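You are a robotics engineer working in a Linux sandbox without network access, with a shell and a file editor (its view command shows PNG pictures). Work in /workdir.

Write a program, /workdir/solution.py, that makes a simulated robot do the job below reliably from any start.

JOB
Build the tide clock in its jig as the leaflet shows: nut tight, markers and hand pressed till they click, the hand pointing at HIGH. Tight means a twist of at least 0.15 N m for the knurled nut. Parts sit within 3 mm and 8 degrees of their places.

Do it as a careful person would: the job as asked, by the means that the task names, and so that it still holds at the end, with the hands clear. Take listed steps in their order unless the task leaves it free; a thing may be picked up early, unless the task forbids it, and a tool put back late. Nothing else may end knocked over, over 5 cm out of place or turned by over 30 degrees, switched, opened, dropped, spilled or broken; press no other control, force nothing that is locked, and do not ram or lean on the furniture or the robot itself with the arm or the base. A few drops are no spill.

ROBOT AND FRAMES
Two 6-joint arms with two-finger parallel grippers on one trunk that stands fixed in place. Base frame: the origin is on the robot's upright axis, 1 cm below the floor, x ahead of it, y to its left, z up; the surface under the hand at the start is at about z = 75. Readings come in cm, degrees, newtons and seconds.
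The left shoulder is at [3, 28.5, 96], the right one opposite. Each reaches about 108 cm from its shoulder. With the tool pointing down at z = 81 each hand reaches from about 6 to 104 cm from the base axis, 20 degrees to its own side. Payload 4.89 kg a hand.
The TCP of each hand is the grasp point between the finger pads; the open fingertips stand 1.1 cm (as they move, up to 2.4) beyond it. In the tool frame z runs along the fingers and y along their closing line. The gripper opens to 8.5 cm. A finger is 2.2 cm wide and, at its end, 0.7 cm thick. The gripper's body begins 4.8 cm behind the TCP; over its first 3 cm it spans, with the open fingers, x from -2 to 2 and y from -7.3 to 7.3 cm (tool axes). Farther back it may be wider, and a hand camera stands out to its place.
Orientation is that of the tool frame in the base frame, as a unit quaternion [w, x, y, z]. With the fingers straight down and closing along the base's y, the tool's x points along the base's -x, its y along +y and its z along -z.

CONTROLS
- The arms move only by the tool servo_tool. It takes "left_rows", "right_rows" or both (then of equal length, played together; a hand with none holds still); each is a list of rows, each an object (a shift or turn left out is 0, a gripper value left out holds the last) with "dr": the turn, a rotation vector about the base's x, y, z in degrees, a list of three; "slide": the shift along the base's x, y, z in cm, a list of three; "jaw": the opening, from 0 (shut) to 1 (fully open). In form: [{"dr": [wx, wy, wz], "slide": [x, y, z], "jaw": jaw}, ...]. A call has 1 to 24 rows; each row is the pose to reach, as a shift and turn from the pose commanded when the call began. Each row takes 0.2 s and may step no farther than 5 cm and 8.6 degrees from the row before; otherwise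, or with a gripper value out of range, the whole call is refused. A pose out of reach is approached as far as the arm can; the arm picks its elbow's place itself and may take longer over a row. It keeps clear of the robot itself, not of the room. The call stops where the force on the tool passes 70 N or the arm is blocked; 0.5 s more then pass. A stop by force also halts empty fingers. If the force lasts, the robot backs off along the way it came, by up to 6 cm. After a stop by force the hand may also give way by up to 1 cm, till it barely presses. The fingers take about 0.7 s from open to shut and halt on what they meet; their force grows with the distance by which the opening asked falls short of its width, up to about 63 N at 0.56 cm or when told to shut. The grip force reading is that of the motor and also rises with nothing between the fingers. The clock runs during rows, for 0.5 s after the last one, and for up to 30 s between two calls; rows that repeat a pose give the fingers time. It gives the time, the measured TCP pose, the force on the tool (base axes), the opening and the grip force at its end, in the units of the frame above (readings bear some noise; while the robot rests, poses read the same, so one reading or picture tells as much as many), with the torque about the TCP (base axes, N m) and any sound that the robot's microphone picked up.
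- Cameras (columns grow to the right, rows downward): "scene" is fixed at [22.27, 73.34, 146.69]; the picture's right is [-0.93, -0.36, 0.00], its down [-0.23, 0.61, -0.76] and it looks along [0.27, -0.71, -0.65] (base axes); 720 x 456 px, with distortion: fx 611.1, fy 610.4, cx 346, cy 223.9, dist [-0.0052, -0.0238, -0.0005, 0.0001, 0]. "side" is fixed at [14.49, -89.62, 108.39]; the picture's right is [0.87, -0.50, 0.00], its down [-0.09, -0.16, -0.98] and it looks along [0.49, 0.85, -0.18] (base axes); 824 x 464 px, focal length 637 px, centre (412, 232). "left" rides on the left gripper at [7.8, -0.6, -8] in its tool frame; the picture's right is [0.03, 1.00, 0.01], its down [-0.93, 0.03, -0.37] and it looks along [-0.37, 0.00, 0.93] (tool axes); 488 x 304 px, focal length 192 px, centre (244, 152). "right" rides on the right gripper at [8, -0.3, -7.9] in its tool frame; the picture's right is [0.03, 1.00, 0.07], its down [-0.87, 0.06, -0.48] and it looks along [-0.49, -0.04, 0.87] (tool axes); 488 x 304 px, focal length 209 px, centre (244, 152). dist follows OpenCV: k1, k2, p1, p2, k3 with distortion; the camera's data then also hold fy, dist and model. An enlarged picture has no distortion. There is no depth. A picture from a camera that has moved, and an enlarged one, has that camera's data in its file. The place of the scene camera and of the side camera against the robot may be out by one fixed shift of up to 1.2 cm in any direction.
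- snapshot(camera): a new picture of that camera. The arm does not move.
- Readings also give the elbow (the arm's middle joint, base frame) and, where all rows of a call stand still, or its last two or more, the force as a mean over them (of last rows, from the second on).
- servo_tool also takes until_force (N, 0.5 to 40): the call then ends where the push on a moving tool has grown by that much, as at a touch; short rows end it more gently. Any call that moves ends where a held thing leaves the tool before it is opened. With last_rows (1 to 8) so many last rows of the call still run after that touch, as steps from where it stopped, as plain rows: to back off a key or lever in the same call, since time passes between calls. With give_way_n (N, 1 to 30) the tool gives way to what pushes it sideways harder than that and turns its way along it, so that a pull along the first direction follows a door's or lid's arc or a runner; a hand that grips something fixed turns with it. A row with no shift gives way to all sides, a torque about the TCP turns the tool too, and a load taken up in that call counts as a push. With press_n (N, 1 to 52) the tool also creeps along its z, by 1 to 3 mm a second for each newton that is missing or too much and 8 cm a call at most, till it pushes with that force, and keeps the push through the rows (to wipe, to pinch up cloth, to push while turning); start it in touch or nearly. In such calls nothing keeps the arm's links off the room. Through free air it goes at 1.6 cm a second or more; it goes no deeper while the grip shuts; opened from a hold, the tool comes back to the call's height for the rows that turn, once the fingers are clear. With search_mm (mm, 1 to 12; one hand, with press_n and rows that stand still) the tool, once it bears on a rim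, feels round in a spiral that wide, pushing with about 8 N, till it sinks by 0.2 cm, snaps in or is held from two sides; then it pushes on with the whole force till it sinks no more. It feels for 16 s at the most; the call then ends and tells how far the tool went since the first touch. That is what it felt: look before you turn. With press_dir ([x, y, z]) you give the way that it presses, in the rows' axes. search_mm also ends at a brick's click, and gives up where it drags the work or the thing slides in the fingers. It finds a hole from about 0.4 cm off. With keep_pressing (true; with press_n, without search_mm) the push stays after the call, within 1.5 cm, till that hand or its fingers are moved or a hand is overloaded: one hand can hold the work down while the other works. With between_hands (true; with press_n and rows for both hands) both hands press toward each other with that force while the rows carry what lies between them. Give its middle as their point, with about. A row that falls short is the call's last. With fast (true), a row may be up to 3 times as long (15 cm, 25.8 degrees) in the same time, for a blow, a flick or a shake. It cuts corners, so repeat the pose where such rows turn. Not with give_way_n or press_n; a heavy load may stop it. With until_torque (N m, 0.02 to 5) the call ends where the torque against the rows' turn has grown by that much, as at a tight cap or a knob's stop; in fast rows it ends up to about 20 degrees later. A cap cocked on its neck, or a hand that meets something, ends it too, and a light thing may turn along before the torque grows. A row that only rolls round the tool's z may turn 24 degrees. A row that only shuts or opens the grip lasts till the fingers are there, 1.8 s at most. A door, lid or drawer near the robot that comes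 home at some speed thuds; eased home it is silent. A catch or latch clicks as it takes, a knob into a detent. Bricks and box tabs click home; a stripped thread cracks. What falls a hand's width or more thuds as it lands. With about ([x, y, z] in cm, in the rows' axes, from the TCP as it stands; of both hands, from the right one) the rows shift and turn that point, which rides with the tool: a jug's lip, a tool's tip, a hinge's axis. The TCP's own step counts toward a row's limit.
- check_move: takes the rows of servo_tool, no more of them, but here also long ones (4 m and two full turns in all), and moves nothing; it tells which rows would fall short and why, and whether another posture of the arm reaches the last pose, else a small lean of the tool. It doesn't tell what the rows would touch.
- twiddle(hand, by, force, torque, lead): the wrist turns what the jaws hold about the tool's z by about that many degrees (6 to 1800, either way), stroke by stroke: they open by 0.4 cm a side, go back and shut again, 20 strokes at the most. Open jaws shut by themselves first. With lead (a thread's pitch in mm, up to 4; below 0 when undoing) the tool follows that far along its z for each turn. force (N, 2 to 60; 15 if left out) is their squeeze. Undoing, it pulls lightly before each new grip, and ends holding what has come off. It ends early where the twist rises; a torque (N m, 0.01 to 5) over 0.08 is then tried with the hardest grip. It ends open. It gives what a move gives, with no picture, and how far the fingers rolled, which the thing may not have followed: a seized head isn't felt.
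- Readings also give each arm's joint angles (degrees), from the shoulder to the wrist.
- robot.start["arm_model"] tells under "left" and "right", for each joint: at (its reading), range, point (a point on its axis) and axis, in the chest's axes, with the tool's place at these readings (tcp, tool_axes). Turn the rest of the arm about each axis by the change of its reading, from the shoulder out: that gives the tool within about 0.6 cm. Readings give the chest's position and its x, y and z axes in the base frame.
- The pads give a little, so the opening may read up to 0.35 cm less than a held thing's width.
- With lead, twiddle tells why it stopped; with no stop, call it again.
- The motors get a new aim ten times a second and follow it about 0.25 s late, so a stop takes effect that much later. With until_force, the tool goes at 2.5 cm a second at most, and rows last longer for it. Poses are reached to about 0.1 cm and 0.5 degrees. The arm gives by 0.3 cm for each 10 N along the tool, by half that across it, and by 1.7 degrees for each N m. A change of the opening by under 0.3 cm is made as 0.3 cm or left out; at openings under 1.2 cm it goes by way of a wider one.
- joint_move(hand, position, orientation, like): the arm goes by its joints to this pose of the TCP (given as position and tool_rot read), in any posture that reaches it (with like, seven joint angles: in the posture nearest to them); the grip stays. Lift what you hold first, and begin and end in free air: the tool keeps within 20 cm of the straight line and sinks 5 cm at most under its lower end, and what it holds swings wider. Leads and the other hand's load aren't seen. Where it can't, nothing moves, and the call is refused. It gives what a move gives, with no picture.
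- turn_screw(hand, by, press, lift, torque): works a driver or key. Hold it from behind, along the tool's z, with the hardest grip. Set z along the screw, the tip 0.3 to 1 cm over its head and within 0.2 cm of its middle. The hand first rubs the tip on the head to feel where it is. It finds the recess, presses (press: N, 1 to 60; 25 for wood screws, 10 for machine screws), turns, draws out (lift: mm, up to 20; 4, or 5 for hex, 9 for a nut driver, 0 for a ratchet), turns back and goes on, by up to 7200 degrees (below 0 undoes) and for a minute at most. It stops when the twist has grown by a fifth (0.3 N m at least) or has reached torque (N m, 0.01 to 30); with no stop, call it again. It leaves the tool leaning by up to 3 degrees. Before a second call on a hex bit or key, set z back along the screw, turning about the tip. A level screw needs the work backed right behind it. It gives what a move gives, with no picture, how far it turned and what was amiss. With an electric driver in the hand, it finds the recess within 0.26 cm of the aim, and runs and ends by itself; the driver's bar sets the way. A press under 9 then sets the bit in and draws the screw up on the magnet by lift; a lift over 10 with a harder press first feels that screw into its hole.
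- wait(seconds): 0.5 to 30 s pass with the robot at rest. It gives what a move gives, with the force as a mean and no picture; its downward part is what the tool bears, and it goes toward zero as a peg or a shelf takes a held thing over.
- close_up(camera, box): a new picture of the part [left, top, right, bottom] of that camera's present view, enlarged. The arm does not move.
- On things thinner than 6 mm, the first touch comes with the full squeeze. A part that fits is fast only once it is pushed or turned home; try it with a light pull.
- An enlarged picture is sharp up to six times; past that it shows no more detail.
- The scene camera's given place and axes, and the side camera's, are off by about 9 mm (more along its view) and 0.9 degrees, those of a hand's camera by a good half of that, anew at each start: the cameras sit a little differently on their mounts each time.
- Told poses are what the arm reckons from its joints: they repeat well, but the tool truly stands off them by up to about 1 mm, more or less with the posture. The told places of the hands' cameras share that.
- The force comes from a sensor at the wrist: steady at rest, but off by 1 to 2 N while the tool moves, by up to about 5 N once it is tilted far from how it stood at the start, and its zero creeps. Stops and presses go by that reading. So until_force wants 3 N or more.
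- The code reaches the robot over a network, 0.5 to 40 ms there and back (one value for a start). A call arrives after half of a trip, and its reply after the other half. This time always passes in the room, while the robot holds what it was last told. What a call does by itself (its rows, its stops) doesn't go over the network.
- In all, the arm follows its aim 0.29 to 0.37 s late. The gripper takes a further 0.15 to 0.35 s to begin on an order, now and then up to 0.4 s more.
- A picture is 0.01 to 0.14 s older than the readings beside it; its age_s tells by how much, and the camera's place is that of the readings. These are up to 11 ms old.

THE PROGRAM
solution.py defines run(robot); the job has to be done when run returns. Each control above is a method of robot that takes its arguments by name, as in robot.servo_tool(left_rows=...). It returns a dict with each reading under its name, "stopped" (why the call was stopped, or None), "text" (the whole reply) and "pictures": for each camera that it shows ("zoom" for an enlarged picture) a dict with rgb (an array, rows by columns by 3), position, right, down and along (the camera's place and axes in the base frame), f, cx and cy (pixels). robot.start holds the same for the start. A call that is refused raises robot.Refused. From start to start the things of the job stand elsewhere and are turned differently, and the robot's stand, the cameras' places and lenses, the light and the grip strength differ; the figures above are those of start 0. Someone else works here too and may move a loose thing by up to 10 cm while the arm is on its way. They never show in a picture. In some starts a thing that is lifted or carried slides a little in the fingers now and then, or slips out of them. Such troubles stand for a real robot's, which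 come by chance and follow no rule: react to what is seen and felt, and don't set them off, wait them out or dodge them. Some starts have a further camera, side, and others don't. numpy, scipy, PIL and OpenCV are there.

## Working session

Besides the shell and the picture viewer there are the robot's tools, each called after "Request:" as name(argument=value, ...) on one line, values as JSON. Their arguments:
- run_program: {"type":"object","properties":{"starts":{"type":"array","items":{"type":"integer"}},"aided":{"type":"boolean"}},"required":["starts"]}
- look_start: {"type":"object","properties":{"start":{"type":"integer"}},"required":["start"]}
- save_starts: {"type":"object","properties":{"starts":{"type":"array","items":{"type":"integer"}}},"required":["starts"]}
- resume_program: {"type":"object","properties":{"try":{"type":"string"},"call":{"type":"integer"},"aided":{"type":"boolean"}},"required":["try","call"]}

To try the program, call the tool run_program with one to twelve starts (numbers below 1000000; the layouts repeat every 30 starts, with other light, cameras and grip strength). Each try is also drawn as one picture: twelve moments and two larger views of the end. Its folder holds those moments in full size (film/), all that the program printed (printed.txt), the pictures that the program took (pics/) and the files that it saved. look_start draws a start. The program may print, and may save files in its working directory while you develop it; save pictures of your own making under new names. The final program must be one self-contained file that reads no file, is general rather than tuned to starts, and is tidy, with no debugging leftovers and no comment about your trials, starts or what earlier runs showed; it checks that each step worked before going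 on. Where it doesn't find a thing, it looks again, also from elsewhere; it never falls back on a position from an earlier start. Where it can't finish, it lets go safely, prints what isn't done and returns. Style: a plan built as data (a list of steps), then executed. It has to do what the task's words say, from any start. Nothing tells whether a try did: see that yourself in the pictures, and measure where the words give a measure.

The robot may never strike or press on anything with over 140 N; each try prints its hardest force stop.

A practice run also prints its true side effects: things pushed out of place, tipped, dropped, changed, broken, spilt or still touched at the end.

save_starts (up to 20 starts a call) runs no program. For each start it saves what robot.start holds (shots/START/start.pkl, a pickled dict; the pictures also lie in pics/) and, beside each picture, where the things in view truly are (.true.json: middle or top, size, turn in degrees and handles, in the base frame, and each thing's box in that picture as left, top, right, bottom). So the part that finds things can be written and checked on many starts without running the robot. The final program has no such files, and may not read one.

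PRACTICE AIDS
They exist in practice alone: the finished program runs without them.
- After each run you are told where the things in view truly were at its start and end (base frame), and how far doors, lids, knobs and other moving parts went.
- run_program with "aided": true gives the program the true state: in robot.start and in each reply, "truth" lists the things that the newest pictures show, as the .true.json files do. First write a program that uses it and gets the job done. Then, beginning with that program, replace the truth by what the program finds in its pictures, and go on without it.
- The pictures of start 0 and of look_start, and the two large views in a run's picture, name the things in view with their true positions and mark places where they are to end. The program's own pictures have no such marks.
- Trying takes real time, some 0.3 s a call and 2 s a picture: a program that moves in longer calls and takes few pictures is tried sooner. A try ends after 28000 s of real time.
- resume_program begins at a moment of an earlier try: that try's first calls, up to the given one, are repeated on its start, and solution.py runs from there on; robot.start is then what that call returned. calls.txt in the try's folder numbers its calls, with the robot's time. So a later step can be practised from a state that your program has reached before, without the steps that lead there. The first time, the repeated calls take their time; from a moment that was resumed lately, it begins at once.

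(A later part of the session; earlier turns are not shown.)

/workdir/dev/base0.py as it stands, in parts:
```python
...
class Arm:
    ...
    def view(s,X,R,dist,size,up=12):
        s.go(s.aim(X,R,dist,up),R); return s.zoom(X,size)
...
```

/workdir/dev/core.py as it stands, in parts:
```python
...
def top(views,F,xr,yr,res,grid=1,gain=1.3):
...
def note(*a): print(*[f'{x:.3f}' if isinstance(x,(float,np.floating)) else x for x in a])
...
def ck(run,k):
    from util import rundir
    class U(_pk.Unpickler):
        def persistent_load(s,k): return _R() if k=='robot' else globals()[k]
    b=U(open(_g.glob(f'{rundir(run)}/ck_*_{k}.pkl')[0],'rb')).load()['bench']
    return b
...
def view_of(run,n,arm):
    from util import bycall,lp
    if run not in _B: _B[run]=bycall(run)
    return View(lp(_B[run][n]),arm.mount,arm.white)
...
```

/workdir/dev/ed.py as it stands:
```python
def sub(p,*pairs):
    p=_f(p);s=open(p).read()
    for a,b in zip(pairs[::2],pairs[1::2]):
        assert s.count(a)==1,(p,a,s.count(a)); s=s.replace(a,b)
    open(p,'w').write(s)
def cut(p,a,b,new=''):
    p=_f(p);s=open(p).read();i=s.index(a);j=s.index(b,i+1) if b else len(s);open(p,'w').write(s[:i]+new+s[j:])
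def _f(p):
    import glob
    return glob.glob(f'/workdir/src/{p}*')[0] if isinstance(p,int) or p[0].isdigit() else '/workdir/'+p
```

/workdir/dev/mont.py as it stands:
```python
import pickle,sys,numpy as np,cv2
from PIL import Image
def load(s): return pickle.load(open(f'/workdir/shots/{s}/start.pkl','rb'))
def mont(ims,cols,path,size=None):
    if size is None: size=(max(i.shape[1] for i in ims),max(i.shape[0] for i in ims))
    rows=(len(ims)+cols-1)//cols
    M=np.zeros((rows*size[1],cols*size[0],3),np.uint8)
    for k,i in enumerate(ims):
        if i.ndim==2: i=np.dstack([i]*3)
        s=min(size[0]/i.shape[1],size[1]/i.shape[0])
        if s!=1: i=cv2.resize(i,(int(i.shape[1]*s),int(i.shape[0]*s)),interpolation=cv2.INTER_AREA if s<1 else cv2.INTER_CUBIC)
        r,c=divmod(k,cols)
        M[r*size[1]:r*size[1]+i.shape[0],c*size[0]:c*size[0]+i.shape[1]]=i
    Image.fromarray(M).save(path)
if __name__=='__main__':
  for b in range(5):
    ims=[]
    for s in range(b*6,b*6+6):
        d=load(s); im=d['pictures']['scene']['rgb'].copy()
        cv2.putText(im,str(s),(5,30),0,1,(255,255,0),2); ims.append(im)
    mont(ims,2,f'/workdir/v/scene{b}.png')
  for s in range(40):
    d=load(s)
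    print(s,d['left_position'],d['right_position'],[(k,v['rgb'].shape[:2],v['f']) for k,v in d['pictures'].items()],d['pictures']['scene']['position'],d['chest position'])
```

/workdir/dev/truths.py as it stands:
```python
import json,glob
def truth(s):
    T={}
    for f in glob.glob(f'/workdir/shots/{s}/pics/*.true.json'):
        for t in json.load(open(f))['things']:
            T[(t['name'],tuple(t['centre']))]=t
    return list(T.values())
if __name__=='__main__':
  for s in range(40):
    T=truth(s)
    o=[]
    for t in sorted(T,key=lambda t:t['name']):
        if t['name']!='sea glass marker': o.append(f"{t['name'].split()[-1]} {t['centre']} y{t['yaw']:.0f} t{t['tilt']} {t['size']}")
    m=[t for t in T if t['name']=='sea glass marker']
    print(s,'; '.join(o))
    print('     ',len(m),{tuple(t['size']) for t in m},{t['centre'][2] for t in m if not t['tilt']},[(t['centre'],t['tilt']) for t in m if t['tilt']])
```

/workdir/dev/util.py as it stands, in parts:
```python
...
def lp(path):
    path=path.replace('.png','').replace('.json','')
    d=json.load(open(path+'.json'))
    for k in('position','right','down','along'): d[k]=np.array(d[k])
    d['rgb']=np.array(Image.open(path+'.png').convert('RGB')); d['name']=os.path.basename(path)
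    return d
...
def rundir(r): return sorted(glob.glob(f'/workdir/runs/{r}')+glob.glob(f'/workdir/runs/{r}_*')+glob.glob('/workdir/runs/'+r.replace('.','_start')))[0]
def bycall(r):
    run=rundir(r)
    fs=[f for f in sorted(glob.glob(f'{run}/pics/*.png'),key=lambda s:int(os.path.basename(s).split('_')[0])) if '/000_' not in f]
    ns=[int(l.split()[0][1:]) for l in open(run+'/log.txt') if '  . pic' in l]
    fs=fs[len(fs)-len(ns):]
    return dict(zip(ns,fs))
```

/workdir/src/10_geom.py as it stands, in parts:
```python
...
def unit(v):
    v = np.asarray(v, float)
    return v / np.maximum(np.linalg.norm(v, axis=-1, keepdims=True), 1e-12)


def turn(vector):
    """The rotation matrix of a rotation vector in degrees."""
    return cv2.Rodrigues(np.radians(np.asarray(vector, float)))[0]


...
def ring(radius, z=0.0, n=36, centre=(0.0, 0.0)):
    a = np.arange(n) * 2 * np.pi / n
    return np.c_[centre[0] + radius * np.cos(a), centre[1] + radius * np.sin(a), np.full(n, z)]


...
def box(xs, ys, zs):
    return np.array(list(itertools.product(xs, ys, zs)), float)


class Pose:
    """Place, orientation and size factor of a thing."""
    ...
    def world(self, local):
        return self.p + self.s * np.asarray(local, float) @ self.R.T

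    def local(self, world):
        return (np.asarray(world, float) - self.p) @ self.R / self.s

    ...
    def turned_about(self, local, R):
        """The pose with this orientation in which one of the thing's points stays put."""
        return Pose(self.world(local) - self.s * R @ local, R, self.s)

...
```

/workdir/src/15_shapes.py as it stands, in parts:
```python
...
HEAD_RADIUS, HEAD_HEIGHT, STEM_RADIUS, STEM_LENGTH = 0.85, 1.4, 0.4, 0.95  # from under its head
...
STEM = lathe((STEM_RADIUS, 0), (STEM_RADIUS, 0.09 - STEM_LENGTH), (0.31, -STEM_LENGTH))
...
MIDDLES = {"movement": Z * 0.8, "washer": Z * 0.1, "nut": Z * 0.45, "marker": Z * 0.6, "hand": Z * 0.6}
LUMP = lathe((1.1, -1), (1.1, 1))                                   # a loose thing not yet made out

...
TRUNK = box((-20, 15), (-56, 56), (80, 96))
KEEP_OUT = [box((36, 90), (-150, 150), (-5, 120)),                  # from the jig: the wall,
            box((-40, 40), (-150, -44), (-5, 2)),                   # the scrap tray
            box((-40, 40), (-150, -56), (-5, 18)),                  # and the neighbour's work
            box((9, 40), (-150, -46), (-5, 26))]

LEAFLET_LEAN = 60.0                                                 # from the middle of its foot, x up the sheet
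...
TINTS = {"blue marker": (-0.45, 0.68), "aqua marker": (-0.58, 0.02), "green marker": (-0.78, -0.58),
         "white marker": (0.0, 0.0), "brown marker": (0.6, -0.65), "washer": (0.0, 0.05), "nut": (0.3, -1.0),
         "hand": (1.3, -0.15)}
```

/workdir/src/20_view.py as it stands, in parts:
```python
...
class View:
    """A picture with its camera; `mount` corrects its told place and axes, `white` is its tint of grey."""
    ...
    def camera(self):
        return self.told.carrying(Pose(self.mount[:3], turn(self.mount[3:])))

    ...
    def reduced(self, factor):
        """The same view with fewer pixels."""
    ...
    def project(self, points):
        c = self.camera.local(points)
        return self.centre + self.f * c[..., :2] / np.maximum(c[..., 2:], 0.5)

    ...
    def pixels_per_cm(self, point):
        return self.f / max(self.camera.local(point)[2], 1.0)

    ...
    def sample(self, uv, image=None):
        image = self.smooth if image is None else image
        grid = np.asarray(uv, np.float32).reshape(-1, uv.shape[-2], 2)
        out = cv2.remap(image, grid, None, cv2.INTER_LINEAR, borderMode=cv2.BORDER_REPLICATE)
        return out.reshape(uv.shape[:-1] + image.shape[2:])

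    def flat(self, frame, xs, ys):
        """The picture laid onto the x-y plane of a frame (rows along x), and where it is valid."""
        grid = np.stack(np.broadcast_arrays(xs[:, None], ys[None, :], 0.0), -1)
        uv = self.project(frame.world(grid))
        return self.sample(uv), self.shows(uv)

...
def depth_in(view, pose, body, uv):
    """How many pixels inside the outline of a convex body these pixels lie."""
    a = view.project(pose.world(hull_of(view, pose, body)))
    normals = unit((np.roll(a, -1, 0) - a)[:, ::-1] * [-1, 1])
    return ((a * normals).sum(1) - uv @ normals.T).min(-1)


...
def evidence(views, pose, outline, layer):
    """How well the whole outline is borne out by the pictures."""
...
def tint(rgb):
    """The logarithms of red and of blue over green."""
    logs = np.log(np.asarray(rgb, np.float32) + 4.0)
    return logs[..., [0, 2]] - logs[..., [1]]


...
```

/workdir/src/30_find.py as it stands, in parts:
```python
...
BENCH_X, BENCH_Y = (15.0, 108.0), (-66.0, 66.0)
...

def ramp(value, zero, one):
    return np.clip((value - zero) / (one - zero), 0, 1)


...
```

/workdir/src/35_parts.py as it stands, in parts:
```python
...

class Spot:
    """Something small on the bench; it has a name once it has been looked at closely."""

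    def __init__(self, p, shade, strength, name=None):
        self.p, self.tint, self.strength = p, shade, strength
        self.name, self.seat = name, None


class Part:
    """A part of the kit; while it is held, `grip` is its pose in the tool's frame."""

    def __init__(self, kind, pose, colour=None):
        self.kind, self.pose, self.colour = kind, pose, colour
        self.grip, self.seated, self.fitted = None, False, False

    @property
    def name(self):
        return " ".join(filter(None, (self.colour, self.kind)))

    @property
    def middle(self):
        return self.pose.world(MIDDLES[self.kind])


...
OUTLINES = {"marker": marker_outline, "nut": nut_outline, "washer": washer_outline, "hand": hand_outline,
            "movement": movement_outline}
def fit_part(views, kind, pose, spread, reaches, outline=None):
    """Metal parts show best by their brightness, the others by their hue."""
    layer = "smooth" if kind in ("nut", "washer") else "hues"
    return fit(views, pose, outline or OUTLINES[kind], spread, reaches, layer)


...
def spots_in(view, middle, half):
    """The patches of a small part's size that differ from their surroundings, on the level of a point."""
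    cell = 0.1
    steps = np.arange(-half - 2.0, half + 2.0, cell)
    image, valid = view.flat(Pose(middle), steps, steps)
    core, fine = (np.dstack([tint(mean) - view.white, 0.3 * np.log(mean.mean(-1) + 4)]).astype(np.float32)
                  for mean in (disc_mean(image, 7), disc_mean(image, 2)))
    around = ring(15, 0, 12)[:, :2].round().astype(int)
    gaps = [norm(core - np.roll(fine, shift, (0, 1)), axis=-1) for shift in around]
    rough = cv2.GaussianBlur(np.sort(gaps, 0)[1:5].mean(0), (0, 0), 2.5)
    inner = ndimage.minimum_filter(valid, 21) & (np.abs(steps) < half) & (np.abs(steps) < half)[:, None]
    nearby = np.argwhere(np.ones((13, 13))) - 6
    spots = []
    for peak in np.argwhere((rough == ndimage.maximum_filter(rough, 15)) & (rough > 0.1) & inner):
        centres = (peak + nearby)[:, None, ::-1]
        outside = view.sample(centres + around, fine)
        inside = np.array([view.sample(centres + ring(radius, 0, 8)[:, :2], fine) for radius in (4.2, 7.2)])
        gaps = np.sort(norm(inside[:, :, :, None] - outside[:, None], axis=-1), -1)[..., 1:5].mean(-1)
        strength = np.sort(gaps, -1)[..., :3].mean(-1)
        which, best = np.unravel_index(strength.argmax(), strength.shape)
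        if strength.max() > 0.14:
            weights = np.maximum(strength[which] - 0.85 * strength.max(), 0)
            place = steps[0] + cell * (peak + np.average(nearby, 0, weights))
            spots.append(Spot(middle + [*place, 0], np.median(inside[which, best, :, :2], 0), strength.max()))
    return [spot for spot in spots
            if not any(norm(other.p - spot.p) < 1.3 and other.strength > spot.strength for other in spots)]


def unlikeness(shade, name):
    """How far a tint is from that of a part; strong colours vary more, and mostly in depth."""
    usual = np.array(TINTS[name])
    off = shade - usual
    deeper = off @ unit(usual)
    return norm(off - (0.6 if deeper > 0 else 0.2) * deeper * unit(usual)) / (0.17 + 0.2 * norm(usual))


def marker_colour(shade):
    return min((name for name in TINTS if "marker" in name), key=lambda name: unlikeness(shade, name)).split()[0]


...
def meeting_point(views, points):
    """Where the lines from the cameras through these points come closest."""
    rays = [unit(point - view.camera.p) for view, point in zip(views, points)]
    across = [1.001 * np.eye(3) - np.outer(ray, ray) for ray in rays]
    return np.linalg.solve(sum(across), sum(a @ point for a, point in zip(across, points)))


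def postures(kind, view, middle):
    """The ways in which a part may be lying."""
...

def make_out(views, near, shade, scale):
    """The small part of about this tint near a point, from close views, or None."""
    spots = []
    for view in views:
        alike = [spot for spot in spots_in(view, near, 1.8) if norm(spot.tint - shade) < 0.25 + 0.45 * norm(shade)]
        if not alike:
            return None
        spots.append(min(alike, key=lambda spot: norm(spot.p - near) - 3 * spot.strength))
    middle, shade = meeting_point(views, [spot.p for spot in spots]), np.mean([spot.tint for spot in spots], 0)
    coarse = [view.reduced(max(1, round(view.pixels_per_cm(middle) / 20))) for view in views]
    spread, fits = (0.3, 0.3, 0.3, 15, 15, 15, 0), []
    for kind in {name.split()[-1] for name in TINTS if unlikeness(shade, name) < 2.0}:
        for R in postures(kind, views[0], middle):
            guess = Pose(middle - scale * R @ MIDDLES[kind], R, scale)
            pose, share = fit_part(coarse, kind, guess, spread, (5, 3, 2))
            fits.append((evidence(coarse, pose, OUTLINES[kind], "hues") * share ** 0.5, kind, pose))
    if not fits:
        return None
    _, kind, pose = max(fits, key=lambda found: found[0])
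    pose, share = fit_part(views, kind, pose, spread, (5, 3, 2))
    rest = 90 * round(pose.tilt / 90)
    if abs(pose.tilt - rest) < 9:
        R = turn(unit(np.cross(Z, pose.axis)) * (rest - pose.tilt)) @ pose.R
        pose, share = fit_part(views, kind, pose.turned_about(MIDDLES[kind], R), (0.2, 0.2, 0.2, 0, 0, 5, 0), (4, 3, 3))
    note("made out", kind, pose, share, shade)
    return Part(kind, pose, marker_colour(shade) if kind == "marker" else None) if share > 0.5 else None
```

```bash
cd /workdir/dev && cat > h2.py <<'EOF'
from util import *
import core
from core import *
from truths import truth
core.note=lambda *a:None
for s in (31,32,33,34):
    b=ck(f'019.{s}',3);T=[t for t in truth(s) if 'dial'!=t['name'].split()[-1] and 'movement' not in t['name']]
    print(s,len(T),len(b.spots))
    used=set()
    for sp in sorted(b.spots,key=lambda s:-s.strength):
        k=min(range(len(T)),key=lambda k:norm((T[k]['centre']-sp.p)[:2]));t=T[k];d=norm((t['centre']-sp.p)[:2])
        best=min(TINTS,key=lambda n:unlikeness(sp.tint,n))
        if d<2: used.add(k)
        if not sp.seat: print('  ',b.jig.local(sp.p).round(1),sp.tint.round(2),f'{sp.strength:.2f}',best,f'{unlikeness(sp.tint,best):.1f}',(t['name'].split()[-1]+f' {d:.1f}') if d<2 else '')
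    print('  missed',[(T[k]['name'],T[k]['centre']) for k in range(len(T)) if k not in used])
EOF
python h2.py
```

```text
31 14 38
   [-11.5 -17.9  -0.1] [ 0.21 -1.13] 0.73 nut 0.3 nut 0.0
   [ 10.7 -20.5  -0.4] [-0.9  -0.47] 0.70 green marker 0.4 marker 0.5
   [ 13.7 -31.9  -0.4] [-0.92 -0.46] 0.66 green marker 0.5 marker 0.7
   [11.8 -5.3 -0.4] [-0.64  0.14] 0.59 aqua marker 0.4 marker 0.6
   [ 22.1 -24.9  -0.4] [-0.71  0.17] 0.58 aqua marker 0.5 marker 0.3
   [-13.8 -23.6  -0.1] [0.92 0.11] 0.56 hand 0.9 
   [ 13.8 -30.7  -0.4] [ 0.11 -0.45] 0.51 nut 1.2 marker 0.7
   [ -1.5 -35.6  -0.4] [-0.   -0.02] 0.44 white marker 0.1 marker 0.2
   [ -8.7 -11.4  -0.4] [-0.15 -0.27] 0.36 aqua marker 1.6 
   [ -5.6 -11.3  -0.4] [-0.04 -0.38] 0.31 nut 1.5 
   [ -2.8 -11.5  -0.4] [-0.12 -0.38] 0.27 green marker 1.6 
   [ 5.8 -4.   3.6] [-0.01 -0.03] 0.25 white marker 0.2 
   [-3.4 -6.5  3.6] [-0.01 -0.03] 0.23 white marker 0.2 
   [ 3.3 -6.5  3.6] [-0.01 -0.03] 0.23 white marker 0.2 
   [-24.2  -0.1  -0.4] [-0.17  0.17] 0.22 washer 1.0 
   [ 7.9 -9.7  3.6] [ 0.01 -0.02] 0.22 white marker 0.1 
   [-7.3 -0.5  3.6] [-0.01 -0.02] 0.22 white marker 0.1 
   [-0.1 -7.4  3.6] [-0.   -0.02] 0.21 white marker 0.1 
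   [-14.3 -19.4  -0.1] [ 0.41 -0.2 ] 0.20 brown marker 1.2 
   [  3.7 -30.5   1.2] [ 0.11 -0.31] 0.18 brown marker 1.4 
   [  5.1 -13.7   1.2] [ 0.15 -0.33] 0.18 brown marker 1.3 
   [-23.8 -18.1  -0.4] [ 0.11 -0.19] 0.17 washer 1.2 
   [-6.4 -3.9  3.6] [-0.01 -0.01] 0.17 white marker 0.1 
   [ 10.2 -11.    0.7] [ 0.14 -0.29] 0.17 brown marker 1.4 
   [10.1 -2.3  0.7] [ 0.17 -0.32] 0.17 brown marker 1.2 
   [-13.7 -12.1  -0.1] [ 0.09 -0.25] 0.17 washer 1.4 
   [-15.  -28.8  -0.1] [ 0.06 -0.25] 0.15 washer 1.4 
   [  3.2 -12.3  -0.4] [-0.16 -0.33] 0.15 green marker 1.5 
   [ 5.5 -9.9  3.6] [ 0.09 -0.12] 0.15 white marker 0.9 
   [ 20.1 -19.4  -0.4] [ 0.04 -0.01] 0.15 white marker 0.3 
  missed []
32 14 37
   [-16.5 -11.5  -0.4] [ 0.3  -1.05] 0.88 nut 0.1 nut 0.0
   [ -9.  -26.4   0. ] [ 1.21 -0.17] 0.69 hand 0.2 
   [ -4.5 -11.7  -0.4] [-0.58  0.14] 0.69 aqua marker 0.4 marker 0.5
   [12.7 -9.5 -0.4] [-0.63  0.13] 0.65 aqua marker 0.4 marker 0.3
   [ 17.1 -26.9  -0.4] [-0.58  0.14] 0.58 aqua marker 0.4 marker 0.6
   [ 10.3 -35.7  -0.4] [-0.78 -0.46] 0.54 green marker 0.3 marker 0.4
   [ 12.9 -18.9  -0.4] [-0.01 -0.  ] 0.50 white marker 0.0 marker 0.4
   [ 11.6 -35.6  -0.4] [ 0.11 -0.45] 0.38 nut 1.2 marker 0.9
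   [10.3 -2.   0.7] [ 0.18 -0.49] 0.23 brown marker 1.1 
   [10.3 -5.3  0.7] [ 0.2 -0.5] 0.23 brown marker 1.1 
   [-10.9 -11.    0.7] [ 0.09 -0.35] 0.20 brown marker 1.4 
   [ 3.6 -6.4  3.6] [-0.01 -0.02] 0.20 white marker 0.1 
   [ 10.9 -18.8  -0.4] [-0.16 -0.31] 0.19 green marker 1.5 
   [ 8.1 -9.7  3.6] [ 0.02 -0.06] 0.19 white marker 0.4 
   [  3.5 -14.9   1.2] [ 0.26 -0.47] 0.18 brown marker 0.9 marker 1.8
   [  9.7 -10.1   0.7] [ 0.11 -0.22] 0.18 washer 1.4 
   [-23.9 -23.5  -0.4] [ 0.07 -0.25] 0.18 washer 1.4 
   [ -2.7 -31.3  -0.4] [ 0.27 -0.45] 0.18 brown marker 0.9 
   [  7.4 -32.4   1.2] [ 0.11 -0.41] 0.18 brown marker 1.3 
   [-9.1 -9.4  3.6] [ 0.05 -0.08] 0.17 white marker 0.5 
   [ -8.7 -12.9   0. ] [ 0.11 -0.38] 0.17 brown marker 1.3 
   [ 10.1 -15.9   1.2] [ 0.15 -0.39] 0.17 brown marker 1.2 
   [ 10.1 -22.   -0.4] [-0.08 -0.42] 0.16 nut 1.5 
   [-10.9 -29.1   0. ] [ 0.18 -0.38] 0.16 brown marker 1.2 
   [-3.8 -6.4  3.6] [-0.01 -0.02] 0.15 white marker 0.1 
   [  9.2 -27.1  -0.4] [-0.14 -0.43] 0.15 green marker 1.5 
   [ -2.3 -12.4  -0.4] [-0.2  -0.29] 0.15 green marker 1.4 
   [ 22.3 -19.6  -0.4] [ 0.03 -0.1 ] 0.14 white marker 0.6 
   [ 5.7 -9.9  3.6] [ 0.06 -0.12] 0.14 white marker 0.8 
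  missed []
33 14 31
   [-19.5 -16.   -0.4] [ 0.29 -1.49] 1.31 nut 0.6 nut 0.2
   [ -9.7 -40.5  -0.4] [1.33 0.04] 0.92 hand 0.4 
   [ -8.5 -39.8  -0.4] [ 0.91 -0.06] 0.74 hand 0.7 
   [  4.  -35.7  -0.4] [-0.8  -0.52] 0.65 green marker 0.2 marker 0.5
   [ 15.3 -26.7  -0.4] [-0.81 -0.55] 0.61 green marker 0.1 marker 0.5
   [ 12.6 -13.4  -0.4] [-0.63  0.07] 0.59 aqua marker 0.2 marker 0.8
   [-11.2 -41.2  -0.4] [ 0.66 -0.07] 0.58 hand 1.2 
   [ 11.6 -31.4  -0.4] [-0.63  0.07] 0.56 aqua marker 0.2 marker 0.6
   [-12.7 -41.9  -0.4] [ 0.47 -0.14] 0.45 brown marker 1.3 
   [-13.2 -23.5  -0.4] [ 0.01 -0.02] 0.45 white marker 0.1 marker 0.4
   [ 3.5 -6.4  3.6] [ 0.   -0.03] 0.22 white marker 0.2 
   [-10.7 -11.    0.8] [ 0.11 -0.26] 0.21 brown marker 1.5 
   [10.  -5.6  0.8] [ 0.23 -0.3 ] 0.19 brown marker 1.2 
   [-3.8 -6.3  3.6] [-0.01 -0.01] 0.18 white marker 0.1 
   [ 8.1 -9.5  3.6] [ 0.03 -0.04] 0.17 white marker 0.3 
   [  2.5 -13.8   1.2] [ 0.27 -0.29] 0.17 brown marker 1.1 marker 1.8
   [ 10.6 -10.8  -0.4] [ 0.16 -0.29] 0.17 brown marker 1.3 
   [  8.7 -14.    1.2] [ 0.16 -0.26] 0.16 brown marker 1.4 
   [  8.6 -30.8   1.2] [ 0.16 -0.27] 0.16 brown marker 1.3 
   [-24.2 -16.9  -0.4] [ 0.23 -0.13] 0.16 brown marker 1.5 
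   [-10.1 -13.8  -0. ] [ 0.11 -0.24] 0.15 washer 1.4 
   [  5.7 -10.    3.6] [ 0.07 -0.1 ] 0.15 white marker 0.7 
   [-10.2 -30.5  -0. ] [ 0.13 -0.23] 0.14 brown marker 1.5 
  missed []
34 14 23
   [ -3.6 -33.1  -0. ] [-0.65 -0.58] 0.88 green marker 0.3 marker 0.7
   [-14.7 -23.8  -0.3] [ 0.32 -0.74] 0.73 nut 0.6 nut 0.2
   [ -6.4 -33.3  -0.3] [ 0.97 -0.07] 0.59 hand 0.6 
   [  4.3 -11.7  -0.3] [-0.6  -0.54] 0.54 green marker 0.4 marker 0.6
   [ 22.4 -30.1  -0.3] [-0.6   0.01] 0.49 aqua marker 0.0 marker 0.4
   [ -8.4 -32.5  -0.3] [ 0.46 -0.08] 0.40 brown marker 1.5 
   [ -1.1 -44.6  -0.3] [-0.01 -0.01] 0.37 white marker 0.1 marker 0.4
   [10.  -5.6  0.8] [ 0.22 -0.37] 0.22 brown marker 1.1 
   [-10.7 -10.8  -0.3] [ 0.11 -0.27] 0.17 brown marker 1.4 
   [-9.3 -9.6  3.7] [ 0.04 -0.05] 0.16 white marker 0.4 
   [ 8.1 -9.9  3.7] [ 0.01 -0.04] 0.15 white marker 0.2 
   [ 13.3 -33.2   1.2] [ 0.14 -0.18] 0.15 washer 1.3 
   [ 10.3 -11.   -0.3] [ 0.14 -0.29] 0.15 brown marker 1.3 
   [  7.3 -17.5   1.2] [ 0.24 -0.17] 0.14 brown marker 1.4 marker 1.8
  missed []
```

```bash
cd /workdir/dev && cat > h3.py <<'EOF'
from util import *
from core import *
ims=[]
for s in (31,32,33,34):
    r=f'019.{s}';b=ck(r,3);B=bycall(r)
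    n3=int(glob.glob(rundir(r)+'/ck_*_3.pkl')[0].split('_')[-2])
    sc=View(lp(rundir(r)+'/pics/000_scene'))
    vs=[view_of(r,n,b.right) for n in B if n3-16<=n<=n3]
    ims.append(top([sc,vs[0]]+vs[-2:],Pose(np.r_[b.jig.p[:2],b.table+1],b.jig.R),(-35,45),(-80,10),0.14,10))
    print(b.jig,b.scale)
mont(ims,2,'/workdir/v/m.png',size=ims[0].shape[1::-1])
EOF
python h3.py
```

```text
<[60.6  -2.67 76.08] yaw-2.8 tilt0.0> 1.0744725240460207
<[48.57 13.   74.75] yaw4.9 tilt0.0> 1.063479920020274
<[62.98  3.42 74.34] yaw5.3 tilt0.0> 1.047015341930047
<[60.61 -0.36 75.3 ] yaw3.2 tilt0.0> 0.9711180524134408
```

View /workdir/v/m.png

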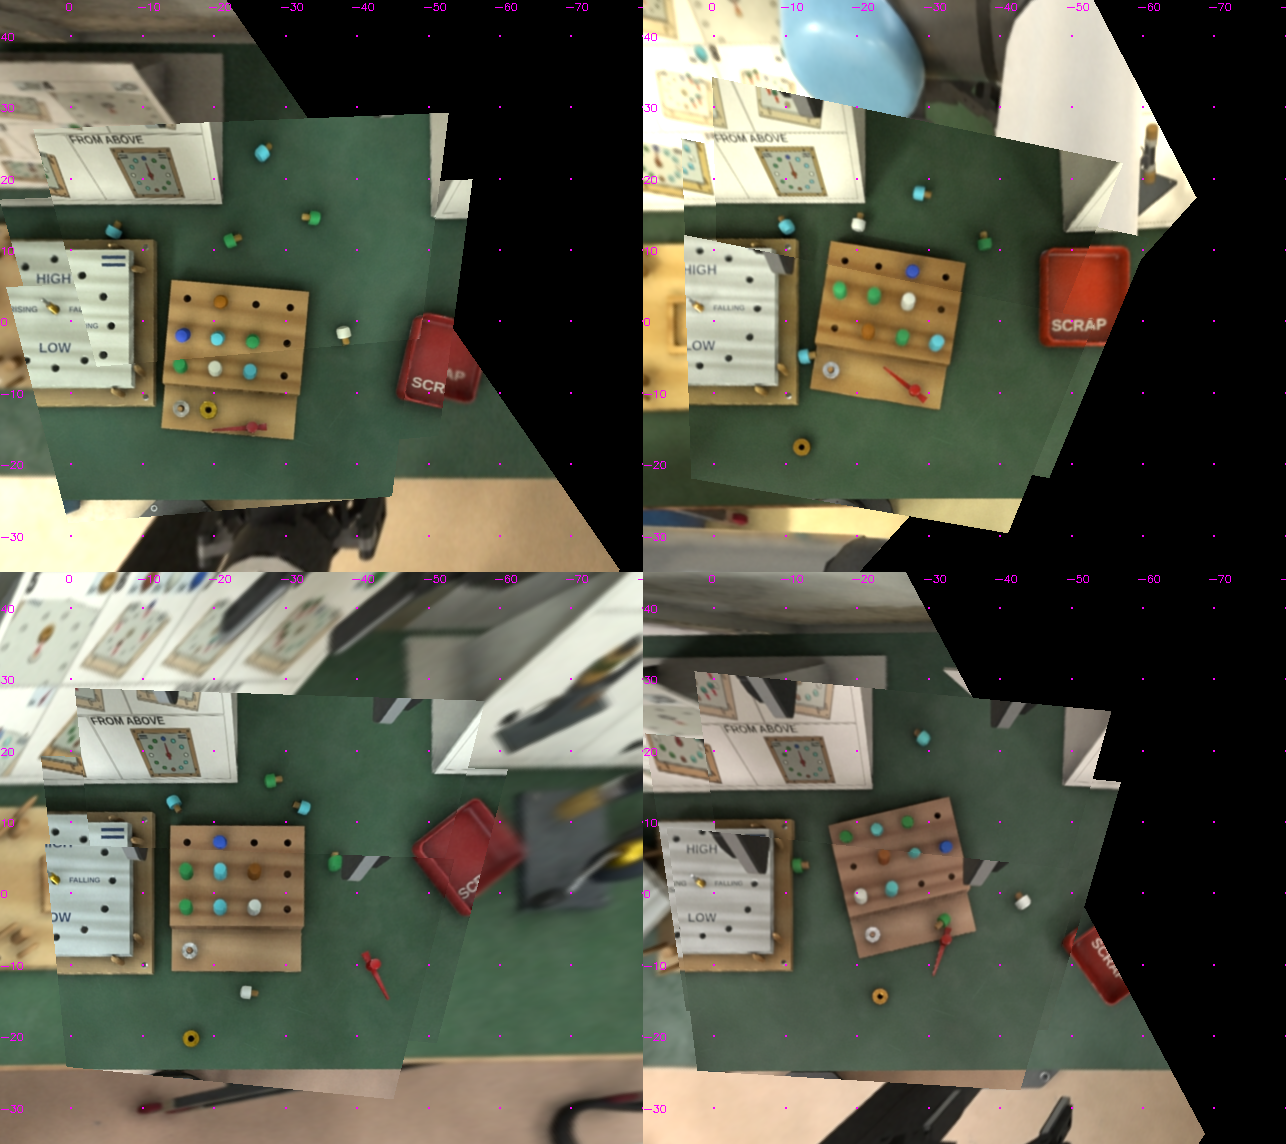

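```bash
cd /workdir/dev && python - <<'EOF'
from ed import *
# ---- shapes
sub(15,'''KEEP_OUT = [box((36, 90), (-150, 150), (-5, 120)),                  # from the jig: the wall,
            box((-40, 40), (-150, -44), (-5, 2)),                   # the scrap tray
            box((-40, 40), (-150, -56), (-5, 18)),                  # and the neighbour's work
            box((9, 40), (-150, -46), (-5, 26))]
''','''KEEP_OUT = [box((36, 90), (-150, 150), (-5, 120)),                  # from the jig: the wall
            box((-40, 40), (-150, -56), (-5, 18)),                  # and the neighbour's work
            box((9, 40), (-150, -46), (-5, 26))]
SCRAP_HEIGHT = 2.4
''',
'''         "hand": (1.3, -0.15)}''','''         "hand": (1.2, -0.1), "stem": (0.2, -0.55)}''')
# ---- find
sub(30,'''def ramp(value''','''def spot_scrap_tray(view, table):
    """The red scrap tray's pose and body, or None."""
    cell = 0.3
    xs, ys = np.arange(*BENCH_X, cell), np.arange(BENCH_Y[0] - 20, 0.0, cell)
    image, valid = view.flat(Pose(Z * (table + 0.7 * SCRAP_HEIGHT)), xs, ys)
    red = ((tint(image) - view.white) @ [1.0, 0.6] > 0.55) & valid
    red = cv2.morphologyEx(red.astype(np.uint8), cv2.MORPH_OPEN, np.ones((6, 6), np.uint8))
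    patch = max(cv2.findContours(red.T.copy(), cv2.RETR_EXTERNAL, cv2.CHAIN_APPROX_NONE)[0], key=len, default=None)
    if patch is None or cv2.contourArea(patch) * cell ** 2 < 30:
        return None
    (i, j), sides, yaw = cv2.minAreaRect(patch)
    deep, wide = np.array(sides) * cell / 2 + 0.6
    return (Pose([xs[0] + cell * i, ys[0] + cell * j, table], turn(Z * yaw)),
            box((-deep, deep), (-wide, wide), (0, SCRAP_HEIGHT)))


def ramp(value''')
# ---- parts
cut(35,'class Spot:','class Part:','''class Spot:
    """Something small on the bench; it has a name once it has been made out."""

    def __init__(self, p, shade, strength, name=None):
        self.p, self.tint, self.strength = p, shade, strength
        self.name, self.seat, self.vain_looks = name, None, 0

    def doubt(self, name):
        """How unlikely it is to be the part of this name; a marker may show by its stem alone."""
        if self.name:
            return -1.0 if self.name == name else np.inf
        off = unlikeness(self.tint, name)
        if "marker" in name:
            off = min(off, 0.9 + unlikeness(self.tint, "stem"))
        return off + 8 * max(0.0, 0.36 - self.strength) + 0.7 * self.vain_looks


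''')
sub(35,'''    for peak in np.argwhere((rough == ndimage.maximum_filter(rough, 15)) & (rough > 0.1) & inner):''',
'''    peaks = (rough == ndimage.maximum_filter(rough, 15)) & (rough > 0.1)
    peaks[len(steps) // 2, len(steps) // 2] = True
    for peak in np.argwhere(peaks & inner):''',
'''    return [spot for spot in spots
            if not any(norm(other.p - spot.p) < 1.3 and other.strength > spot.strength for other in spots)]
''','''    return [spot for spot in spots if not any(same_spot(spot, other) and other.strength > spot.strength for other in spots)]


def same_spot(one, other, within=1.3):
    return norm((one.p - other.p)[:2]) < within and norm(one.tint - other.tint) < 0.25 + 0.45 * norm(one.tint)
''')
cut(35,'def make_out(',None,'''def head_colour(view, pose):
    uv = view.project(pose.world(ring(0.6, 0.6, 16)))
    if pose.local(view.camera.p)[2] < 0:
        uv = uv[np.argsort(depth_in(view, pose, STEM, uv))[:8]]
    return marker_colour(tint(view.sample(uv).mean(0)) - view.white)


def make_out(views, spot, scale):
    """The small part that a spot turns out to be in close views, or None."""
    sightings = [min((seen for seen in spots_in(view, spot.p, 1.8) if same_spot(spot, seen, 2.5)), default=spot,
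                     key=lambda seen: norm(seen.p - spot.p) - 3 * seen.strength) for view in views]
    middle = meeting_point(views, [seen.p for seen in sightings])
    shade = np.mean([seen.tint for seen in sightings], 0)
    coarse = [view.reduced(max(1, round(view.pixels_per_cm(middle) / 20))) for view in views]
    spread, fits = (0.3, 0.3, 0.3, 15, 15, 15, 0), []
    for piece in {name.split()[-1] for name in TINTS if unlikeness(shade, name) < 2.0}:
        kind, anchor = ("marker", -Z * STEM_LENGTH / 2) if piece == "stem" else (piece, MIDDLES[piece])
        for R in postures(kind, views[0], middle):
            pose, share = fit_part(coarse, kind, Pose(middle - scale * R @ anchor, R, scale), spread, (5, 3, 2))
            fits.append((evidence(coarse, pose, OUTLINES[kind], "hues") * share ** 0.5, kind, pose))
    if not fits:
        return None
    _, kind, pose = max(fits, key=lambda found: found[0])
    pose, share = fit_part(views, kind, pose, spread, (5, 3, 2))
    rest = 90 * round(pose.tilt / 90)
    if abs(pose.tilt - rest) < 9:
        R = turn(unit(np.cross(Z, pose.axis)) * (rest - pose.tilt)) @ pose.R
        pose, share = fit_part(views, kind, pose.turned_about(MIDDLES[kind], R), (0.2, 0.2, 0.2, 0, 0, 5, 0), (4, 3, 3))
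    note("made out", kind, pose, share, shade)
    return Part(kind, pose, head_colour(views[0], pose) if kind == "marker" else None) if share > 0.5 else None


''')
EOF
cat > h4.py <<'EOF'
from util import *
import core,re,time
from core import *
for r in ('019.31','019.32','019.33','019.34'):
    b=ck(r,5);B=bycall(r);ns=sorted(B)
    for l in open(rundir(r)+'/log.txt'):
        if 'made out' in l:
            n=int(l.split()[0][1:]);nums=[float(x) for x in re.findall(r'-?\d+\.\d*',l)]
            if nums[-3]<0.6: continue
            i=ns.index(n);vs=[view_of(r,k,b.right) for k in ns[i-1:i+1]]
            print(r,re.sub(' +',' ',l.strip()),end='\n        ');t=time.time()
            p=make_out(vs,Spot(np.array(nums[:3]),np.array(nums[-2:]),1),b.scale);print('        ',p and p.name,round(time.time()-t,1))
b=ck('019.31',8)
vs=[view_of('019.31',n,b.right) for n in (304,307)]
sp=min(b.spots,key=lambda s:norm(s.p-[56.9,-40.6,75.8]))
print(make_out(vs,sp,b.scale).name, make_out(vs,Spot(np.array([56.1,-40.8,75.65]),np.array([.11,-.45]),.5),b.scale).name)
EOF
python h4.py | cut -c1-130
```

```text
019.31 #188 made out nut <[ 47.35 -21.2 75.37] yaw-3.8 tilt0.0 s1.0745> 0.874 [ 0.21 -1.36]
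        made out nut <[ 47.35 -21.2   75.37] yaw-2.5 tilt0.0> 0.880 [ 0.207 -1.346]
         nut 0.6
019.32 #183 made out nut <[32.13 -0.61 73.64] yaw4.5 tilt0.0 s1.0635> 0.865 [ 0.25 -0.98]
        made out nut <[32.13 -0.61 73.64] yaw4.4 tilt0.0> 0.865 [ 0.252 -0.982]
         nut 1.0
019.32 #300 made out marker <[64.43 -5.94 74.41] yaw83.3 tilt90.0 s1.0635> 0.881 [-0. -0.01]
        made out marker <[64.43 -5.94 74.41] axis173.3 tilt90.0> 0.881 [-0.004 -0.009]
         white marker 1.0
019.32 #356 made out marker <[44.99 -0.5 74.44] yaw-163.9 tilt90.0 s1.0635> 0.851 [-0.6 0.14]
        made out marker <[44.99 -0.5  74.44] axis106.0 tilt90.0> 0.855 [-0.587  0.14 ]
         aqua marker 0.5
019.32 #371 made out marker <[44.84 -0.31 74.46] yaw-161.1 tilt90.0 s1.0635> 0.815 [-0.59 0.14]
        made out marker <[44.84 -0.31 74.46] axis109.0 tilt90.0> 0.802 [-0.596  0.14 ]
         aqua marker 0.5
019.32 #388 made out marker <[32.85 31.87 74.44] yaw8.2 tilt90.0 s1.0635> 0.900 [-0.56 0.14]
        made out marker <[32.85 31.87 74.45] axis98.2 tilt90.0> 0.912 [-0.569  0.138]
         aqua marker 0.5
019.32 #406 made out marker <[32.94 31.83 74.43] yaw149.8 tilt90.0 s1.0635> 0.827 [-0.6 0.14]
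        made out marker <[32.94 31.83 74.43] axis59.8 tilt90.0> 0.822 [-0.597  0.136]
         aqua marker 0.5
019.32 #445 made out marker <[63.14 4.46 74.51] yaw128.6 tilt90.0 s1.0635> 0.954 [-0.57 0.14]
        made out marker <[63.2   4.16 76.33] axis175.8 tilt58.6> 0.248 [-0.55   0.125]
         None 0.5
019.32 #457 made out marker <[63.13 4.47 74.5 ] yaw-51.5 tilt90.0 s1.0635> 0.950 [-0.58 0.14]
        made out marker <[63.18  4.16 76.35] axis174.9 tilt58.4> 0.260 [-0.548  0.125]
         None 0.5
019.32 #475 made out marker <[33.61 32.19 74.5 ] yaw-150.2 tilt90.0 s1.0635> 0.957 [-0.58 0.15]
        made out marker <[33.64 32.7  75.98] axis166.1 tilt62.9> 0.344 [-0.547  0.134]
         None 0.5
019.32 #484 made out marker <[33.57 32.18 74.46] yaw29.6 tilt90.0 s1.0635> 0.922 [-0.57 0.14]
        made out marker <[33.57 32.18 74.46] axis119.7 tilt90.0> 0.918 [-0.569  0.14 ]
         aqua marker 0.5
019.33 #181 made out nut <[ 44.32 -15.04 73.26] yaw-10.2 tilt0.0 s1.0470> 0.922 [ 0.27 -1.55]
        made out nut <[ 44.32 -15.04  73.26] yaw-9.6 tilt0.0> 0.925 [ 0.265 -1.539]
         nut 0.6
019.33 #296 made out marker <[ 51.5 -22.82 74.09] yaw178.9 tilt90.0 s1.0470> 1.000 [ 0. -0.01]
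        made out marker <[ 51.5  -22.82  74.09] axis88.9 tilt90.0> 1.000 [ 0.003 -0.009]
         white marker 0.9
019.33 #378 made out marker <[76.63 -9.92 74.09] yaw125.6 tilt90.0 s1.0470> 0.953 [-0.67 0.09]
        made out marker <[76.63 -9.92 74.09] axis35.6 tilt90.0> 0.957 [-0.667  0.088]
         aqua marker 0.5
019.33 #396 made out marker <[44.02 17.55 74.07] yaw149.8 tilt90.0 s1.0470> 0.973 [-0.66 0.1 ]
        made out marker <[44.02 17.55 74.07] axis59.8 tilt90.0> 0.969 [-0.67   0.102]
         aqua marker 0.5
019.33 #426 made out marker <[ 78.17 -27.2 74.02] yaw164.5 tilt90.0 s1.0470> 0.948 [-0.66 0.08]
        made out marker <[ 78.17 -27.2   74.02] axis-105.5 tilt90.0> 0.944 [-0.654  0.085]
         aqua marker 0.5
019.33 #444 made out marker <[43.47 17.69 74.04] yaw-30.1 tilt90.0 s1.0470> 0.977 [-0.68 0.09]
        made out marker <[43.47 17.69 74.04] axis-120.0 tilt90.0> 0.977 [-0.681  0.093]
         aqua marker 0.5
019.33 #524 made out marker <[ 71.25 -32.86 74.05] yaw-81.4 tilt90.0 s1.0470> 1.000 [-0.89 -0.57]
        made out marker <[ 71.25 -32.86  74.05] axis-171.4 tilt90.0> 1.000 [-0.891 -0.563]
         green marker 0.5
019.33 #541 made out marker <[44.01 20.58 74.09] yaw149.9 tilt90.0 s1.0470> 0.950 [-0.93 -0.58]
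        made out marker <[44.01 20.58 74.09] axis-120.1 tilt90.0> 0.949 [-0.928 -0.576]
         green marker 0.5
019.33 #570 made out marker <[ 81.49 -23.38 74.07] yaw16.7 tilt90.0 s1.0470> 0.991 [-0.85 -0.56]
        made out marker <[ 81.49 -23.38  74.07] axis106.7 tilt90.0> 0.991 [-0.851 -0.557]
         green marker 0.5
019.33 #587 made out marker <[45.75 20.48 74.13] yaw-120.5 tilt90.0 s1.0470> 1.000 [-0.85 -0.52]
        made out marker <[45.75 20.48 74.13] axis149.5 tilt90.0> 1.000 [-0.862 -0.517]
         green marker 0.5
019.33 #600 made out marker <[45.74 20.47 74.1 ] yaw-120.6 tilt90.0 s1.0470> 1.000 [-0.86 -0.51]
        made out marker <[45.74 20.47 74.1 ] axis149.4 tilt90.0> 1.000 [-0.87  -0.517]
         green marker 0.5
019.33 #613 made out marker <[45.74 20.47 74.1 ] yaw-120.7 tilt90.0 s1.0470> 0.983 [-0.86 -0.51]
        made out marker <[45.74 20.47 74.1 ] axis149.4 tilt90.0> 0.987 [-0.873 -0.518]
         green marker 0.5
019.34 #182 made out nut <[ 47.55 -24.23 74.22] yaw-17.0 tilt0.0 s0.9711> 0.847 [ 0.33 -0.81]
        made out nut <[ 47.55 -24.23  74.22] yaw-16.4 tilt0.0> 0.847 [ 0.334 -0.805]
         nut 1.0
019.34 #298 made out marker <[ 62.19 -43.38 74.96] yaw-53.7 tilt90.0 s0.9711> 0.976 [-0.01 -0.01]
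        made out marker <[ 62.19 -43.38  74.96] axis-143.6 tilt90.0> 0.981 [-0.009 -0.009]
         white marker 0.9
019.34 #316 made out marker <[42.1 12.88 74.98] yaw-119.0 tilt90.0 s0.9711> 0.738 [-0.01 -0.01]
        made out marker <[42.1  12.88 74.98] axis-29.0 tilt90.0> 0.744 [-0.006 -0.012]
         white marker 0.9
019.34 #423 made out marker <[ 84.31 -27.96 75.22] yaw138.5 tilt90.0 s0.9711> 0.992 [-0.59 0.01]
        made out marker <[ 84.32 -27.96  75.21] axis-131.5 tilt90.0> 0.992 [-0.588  0.015]
         aqua marker 0.5
019.34 #431 made out marker <[ 84.34 -27.96 75.16] yaw-41.5 tilt90.0 s0.9711> 1.000 [-0.58 0.02]
        made out marker <[ 84.34 -27.95  75.18] axis-131.5 tilt90.0> 1.000 [-0.586  0.015]
         aqua marker 0.5
019.34 #439 made out marker <[ 84.35 -27.95 75.14] yaw-41.5 tilt90.0 s0.9711> 1.000 [-0.58 0.02]
        made out marker <[ 84.35 -27.95  75.15] axis-131.5 tilt90.0> 1.000 [-0.583  0.016]
         aqua marker 0.5
made out marker <[ 56.66 -40.68  75.74] axis12.2 tilt90.0> 0.950 [-0.011 -0.004]
made out marker <[ 56.66 -40.68  75.74] axis12.2 tilt90.0> 0.950 [ 0.198 -0.553]
white marker white marker
```

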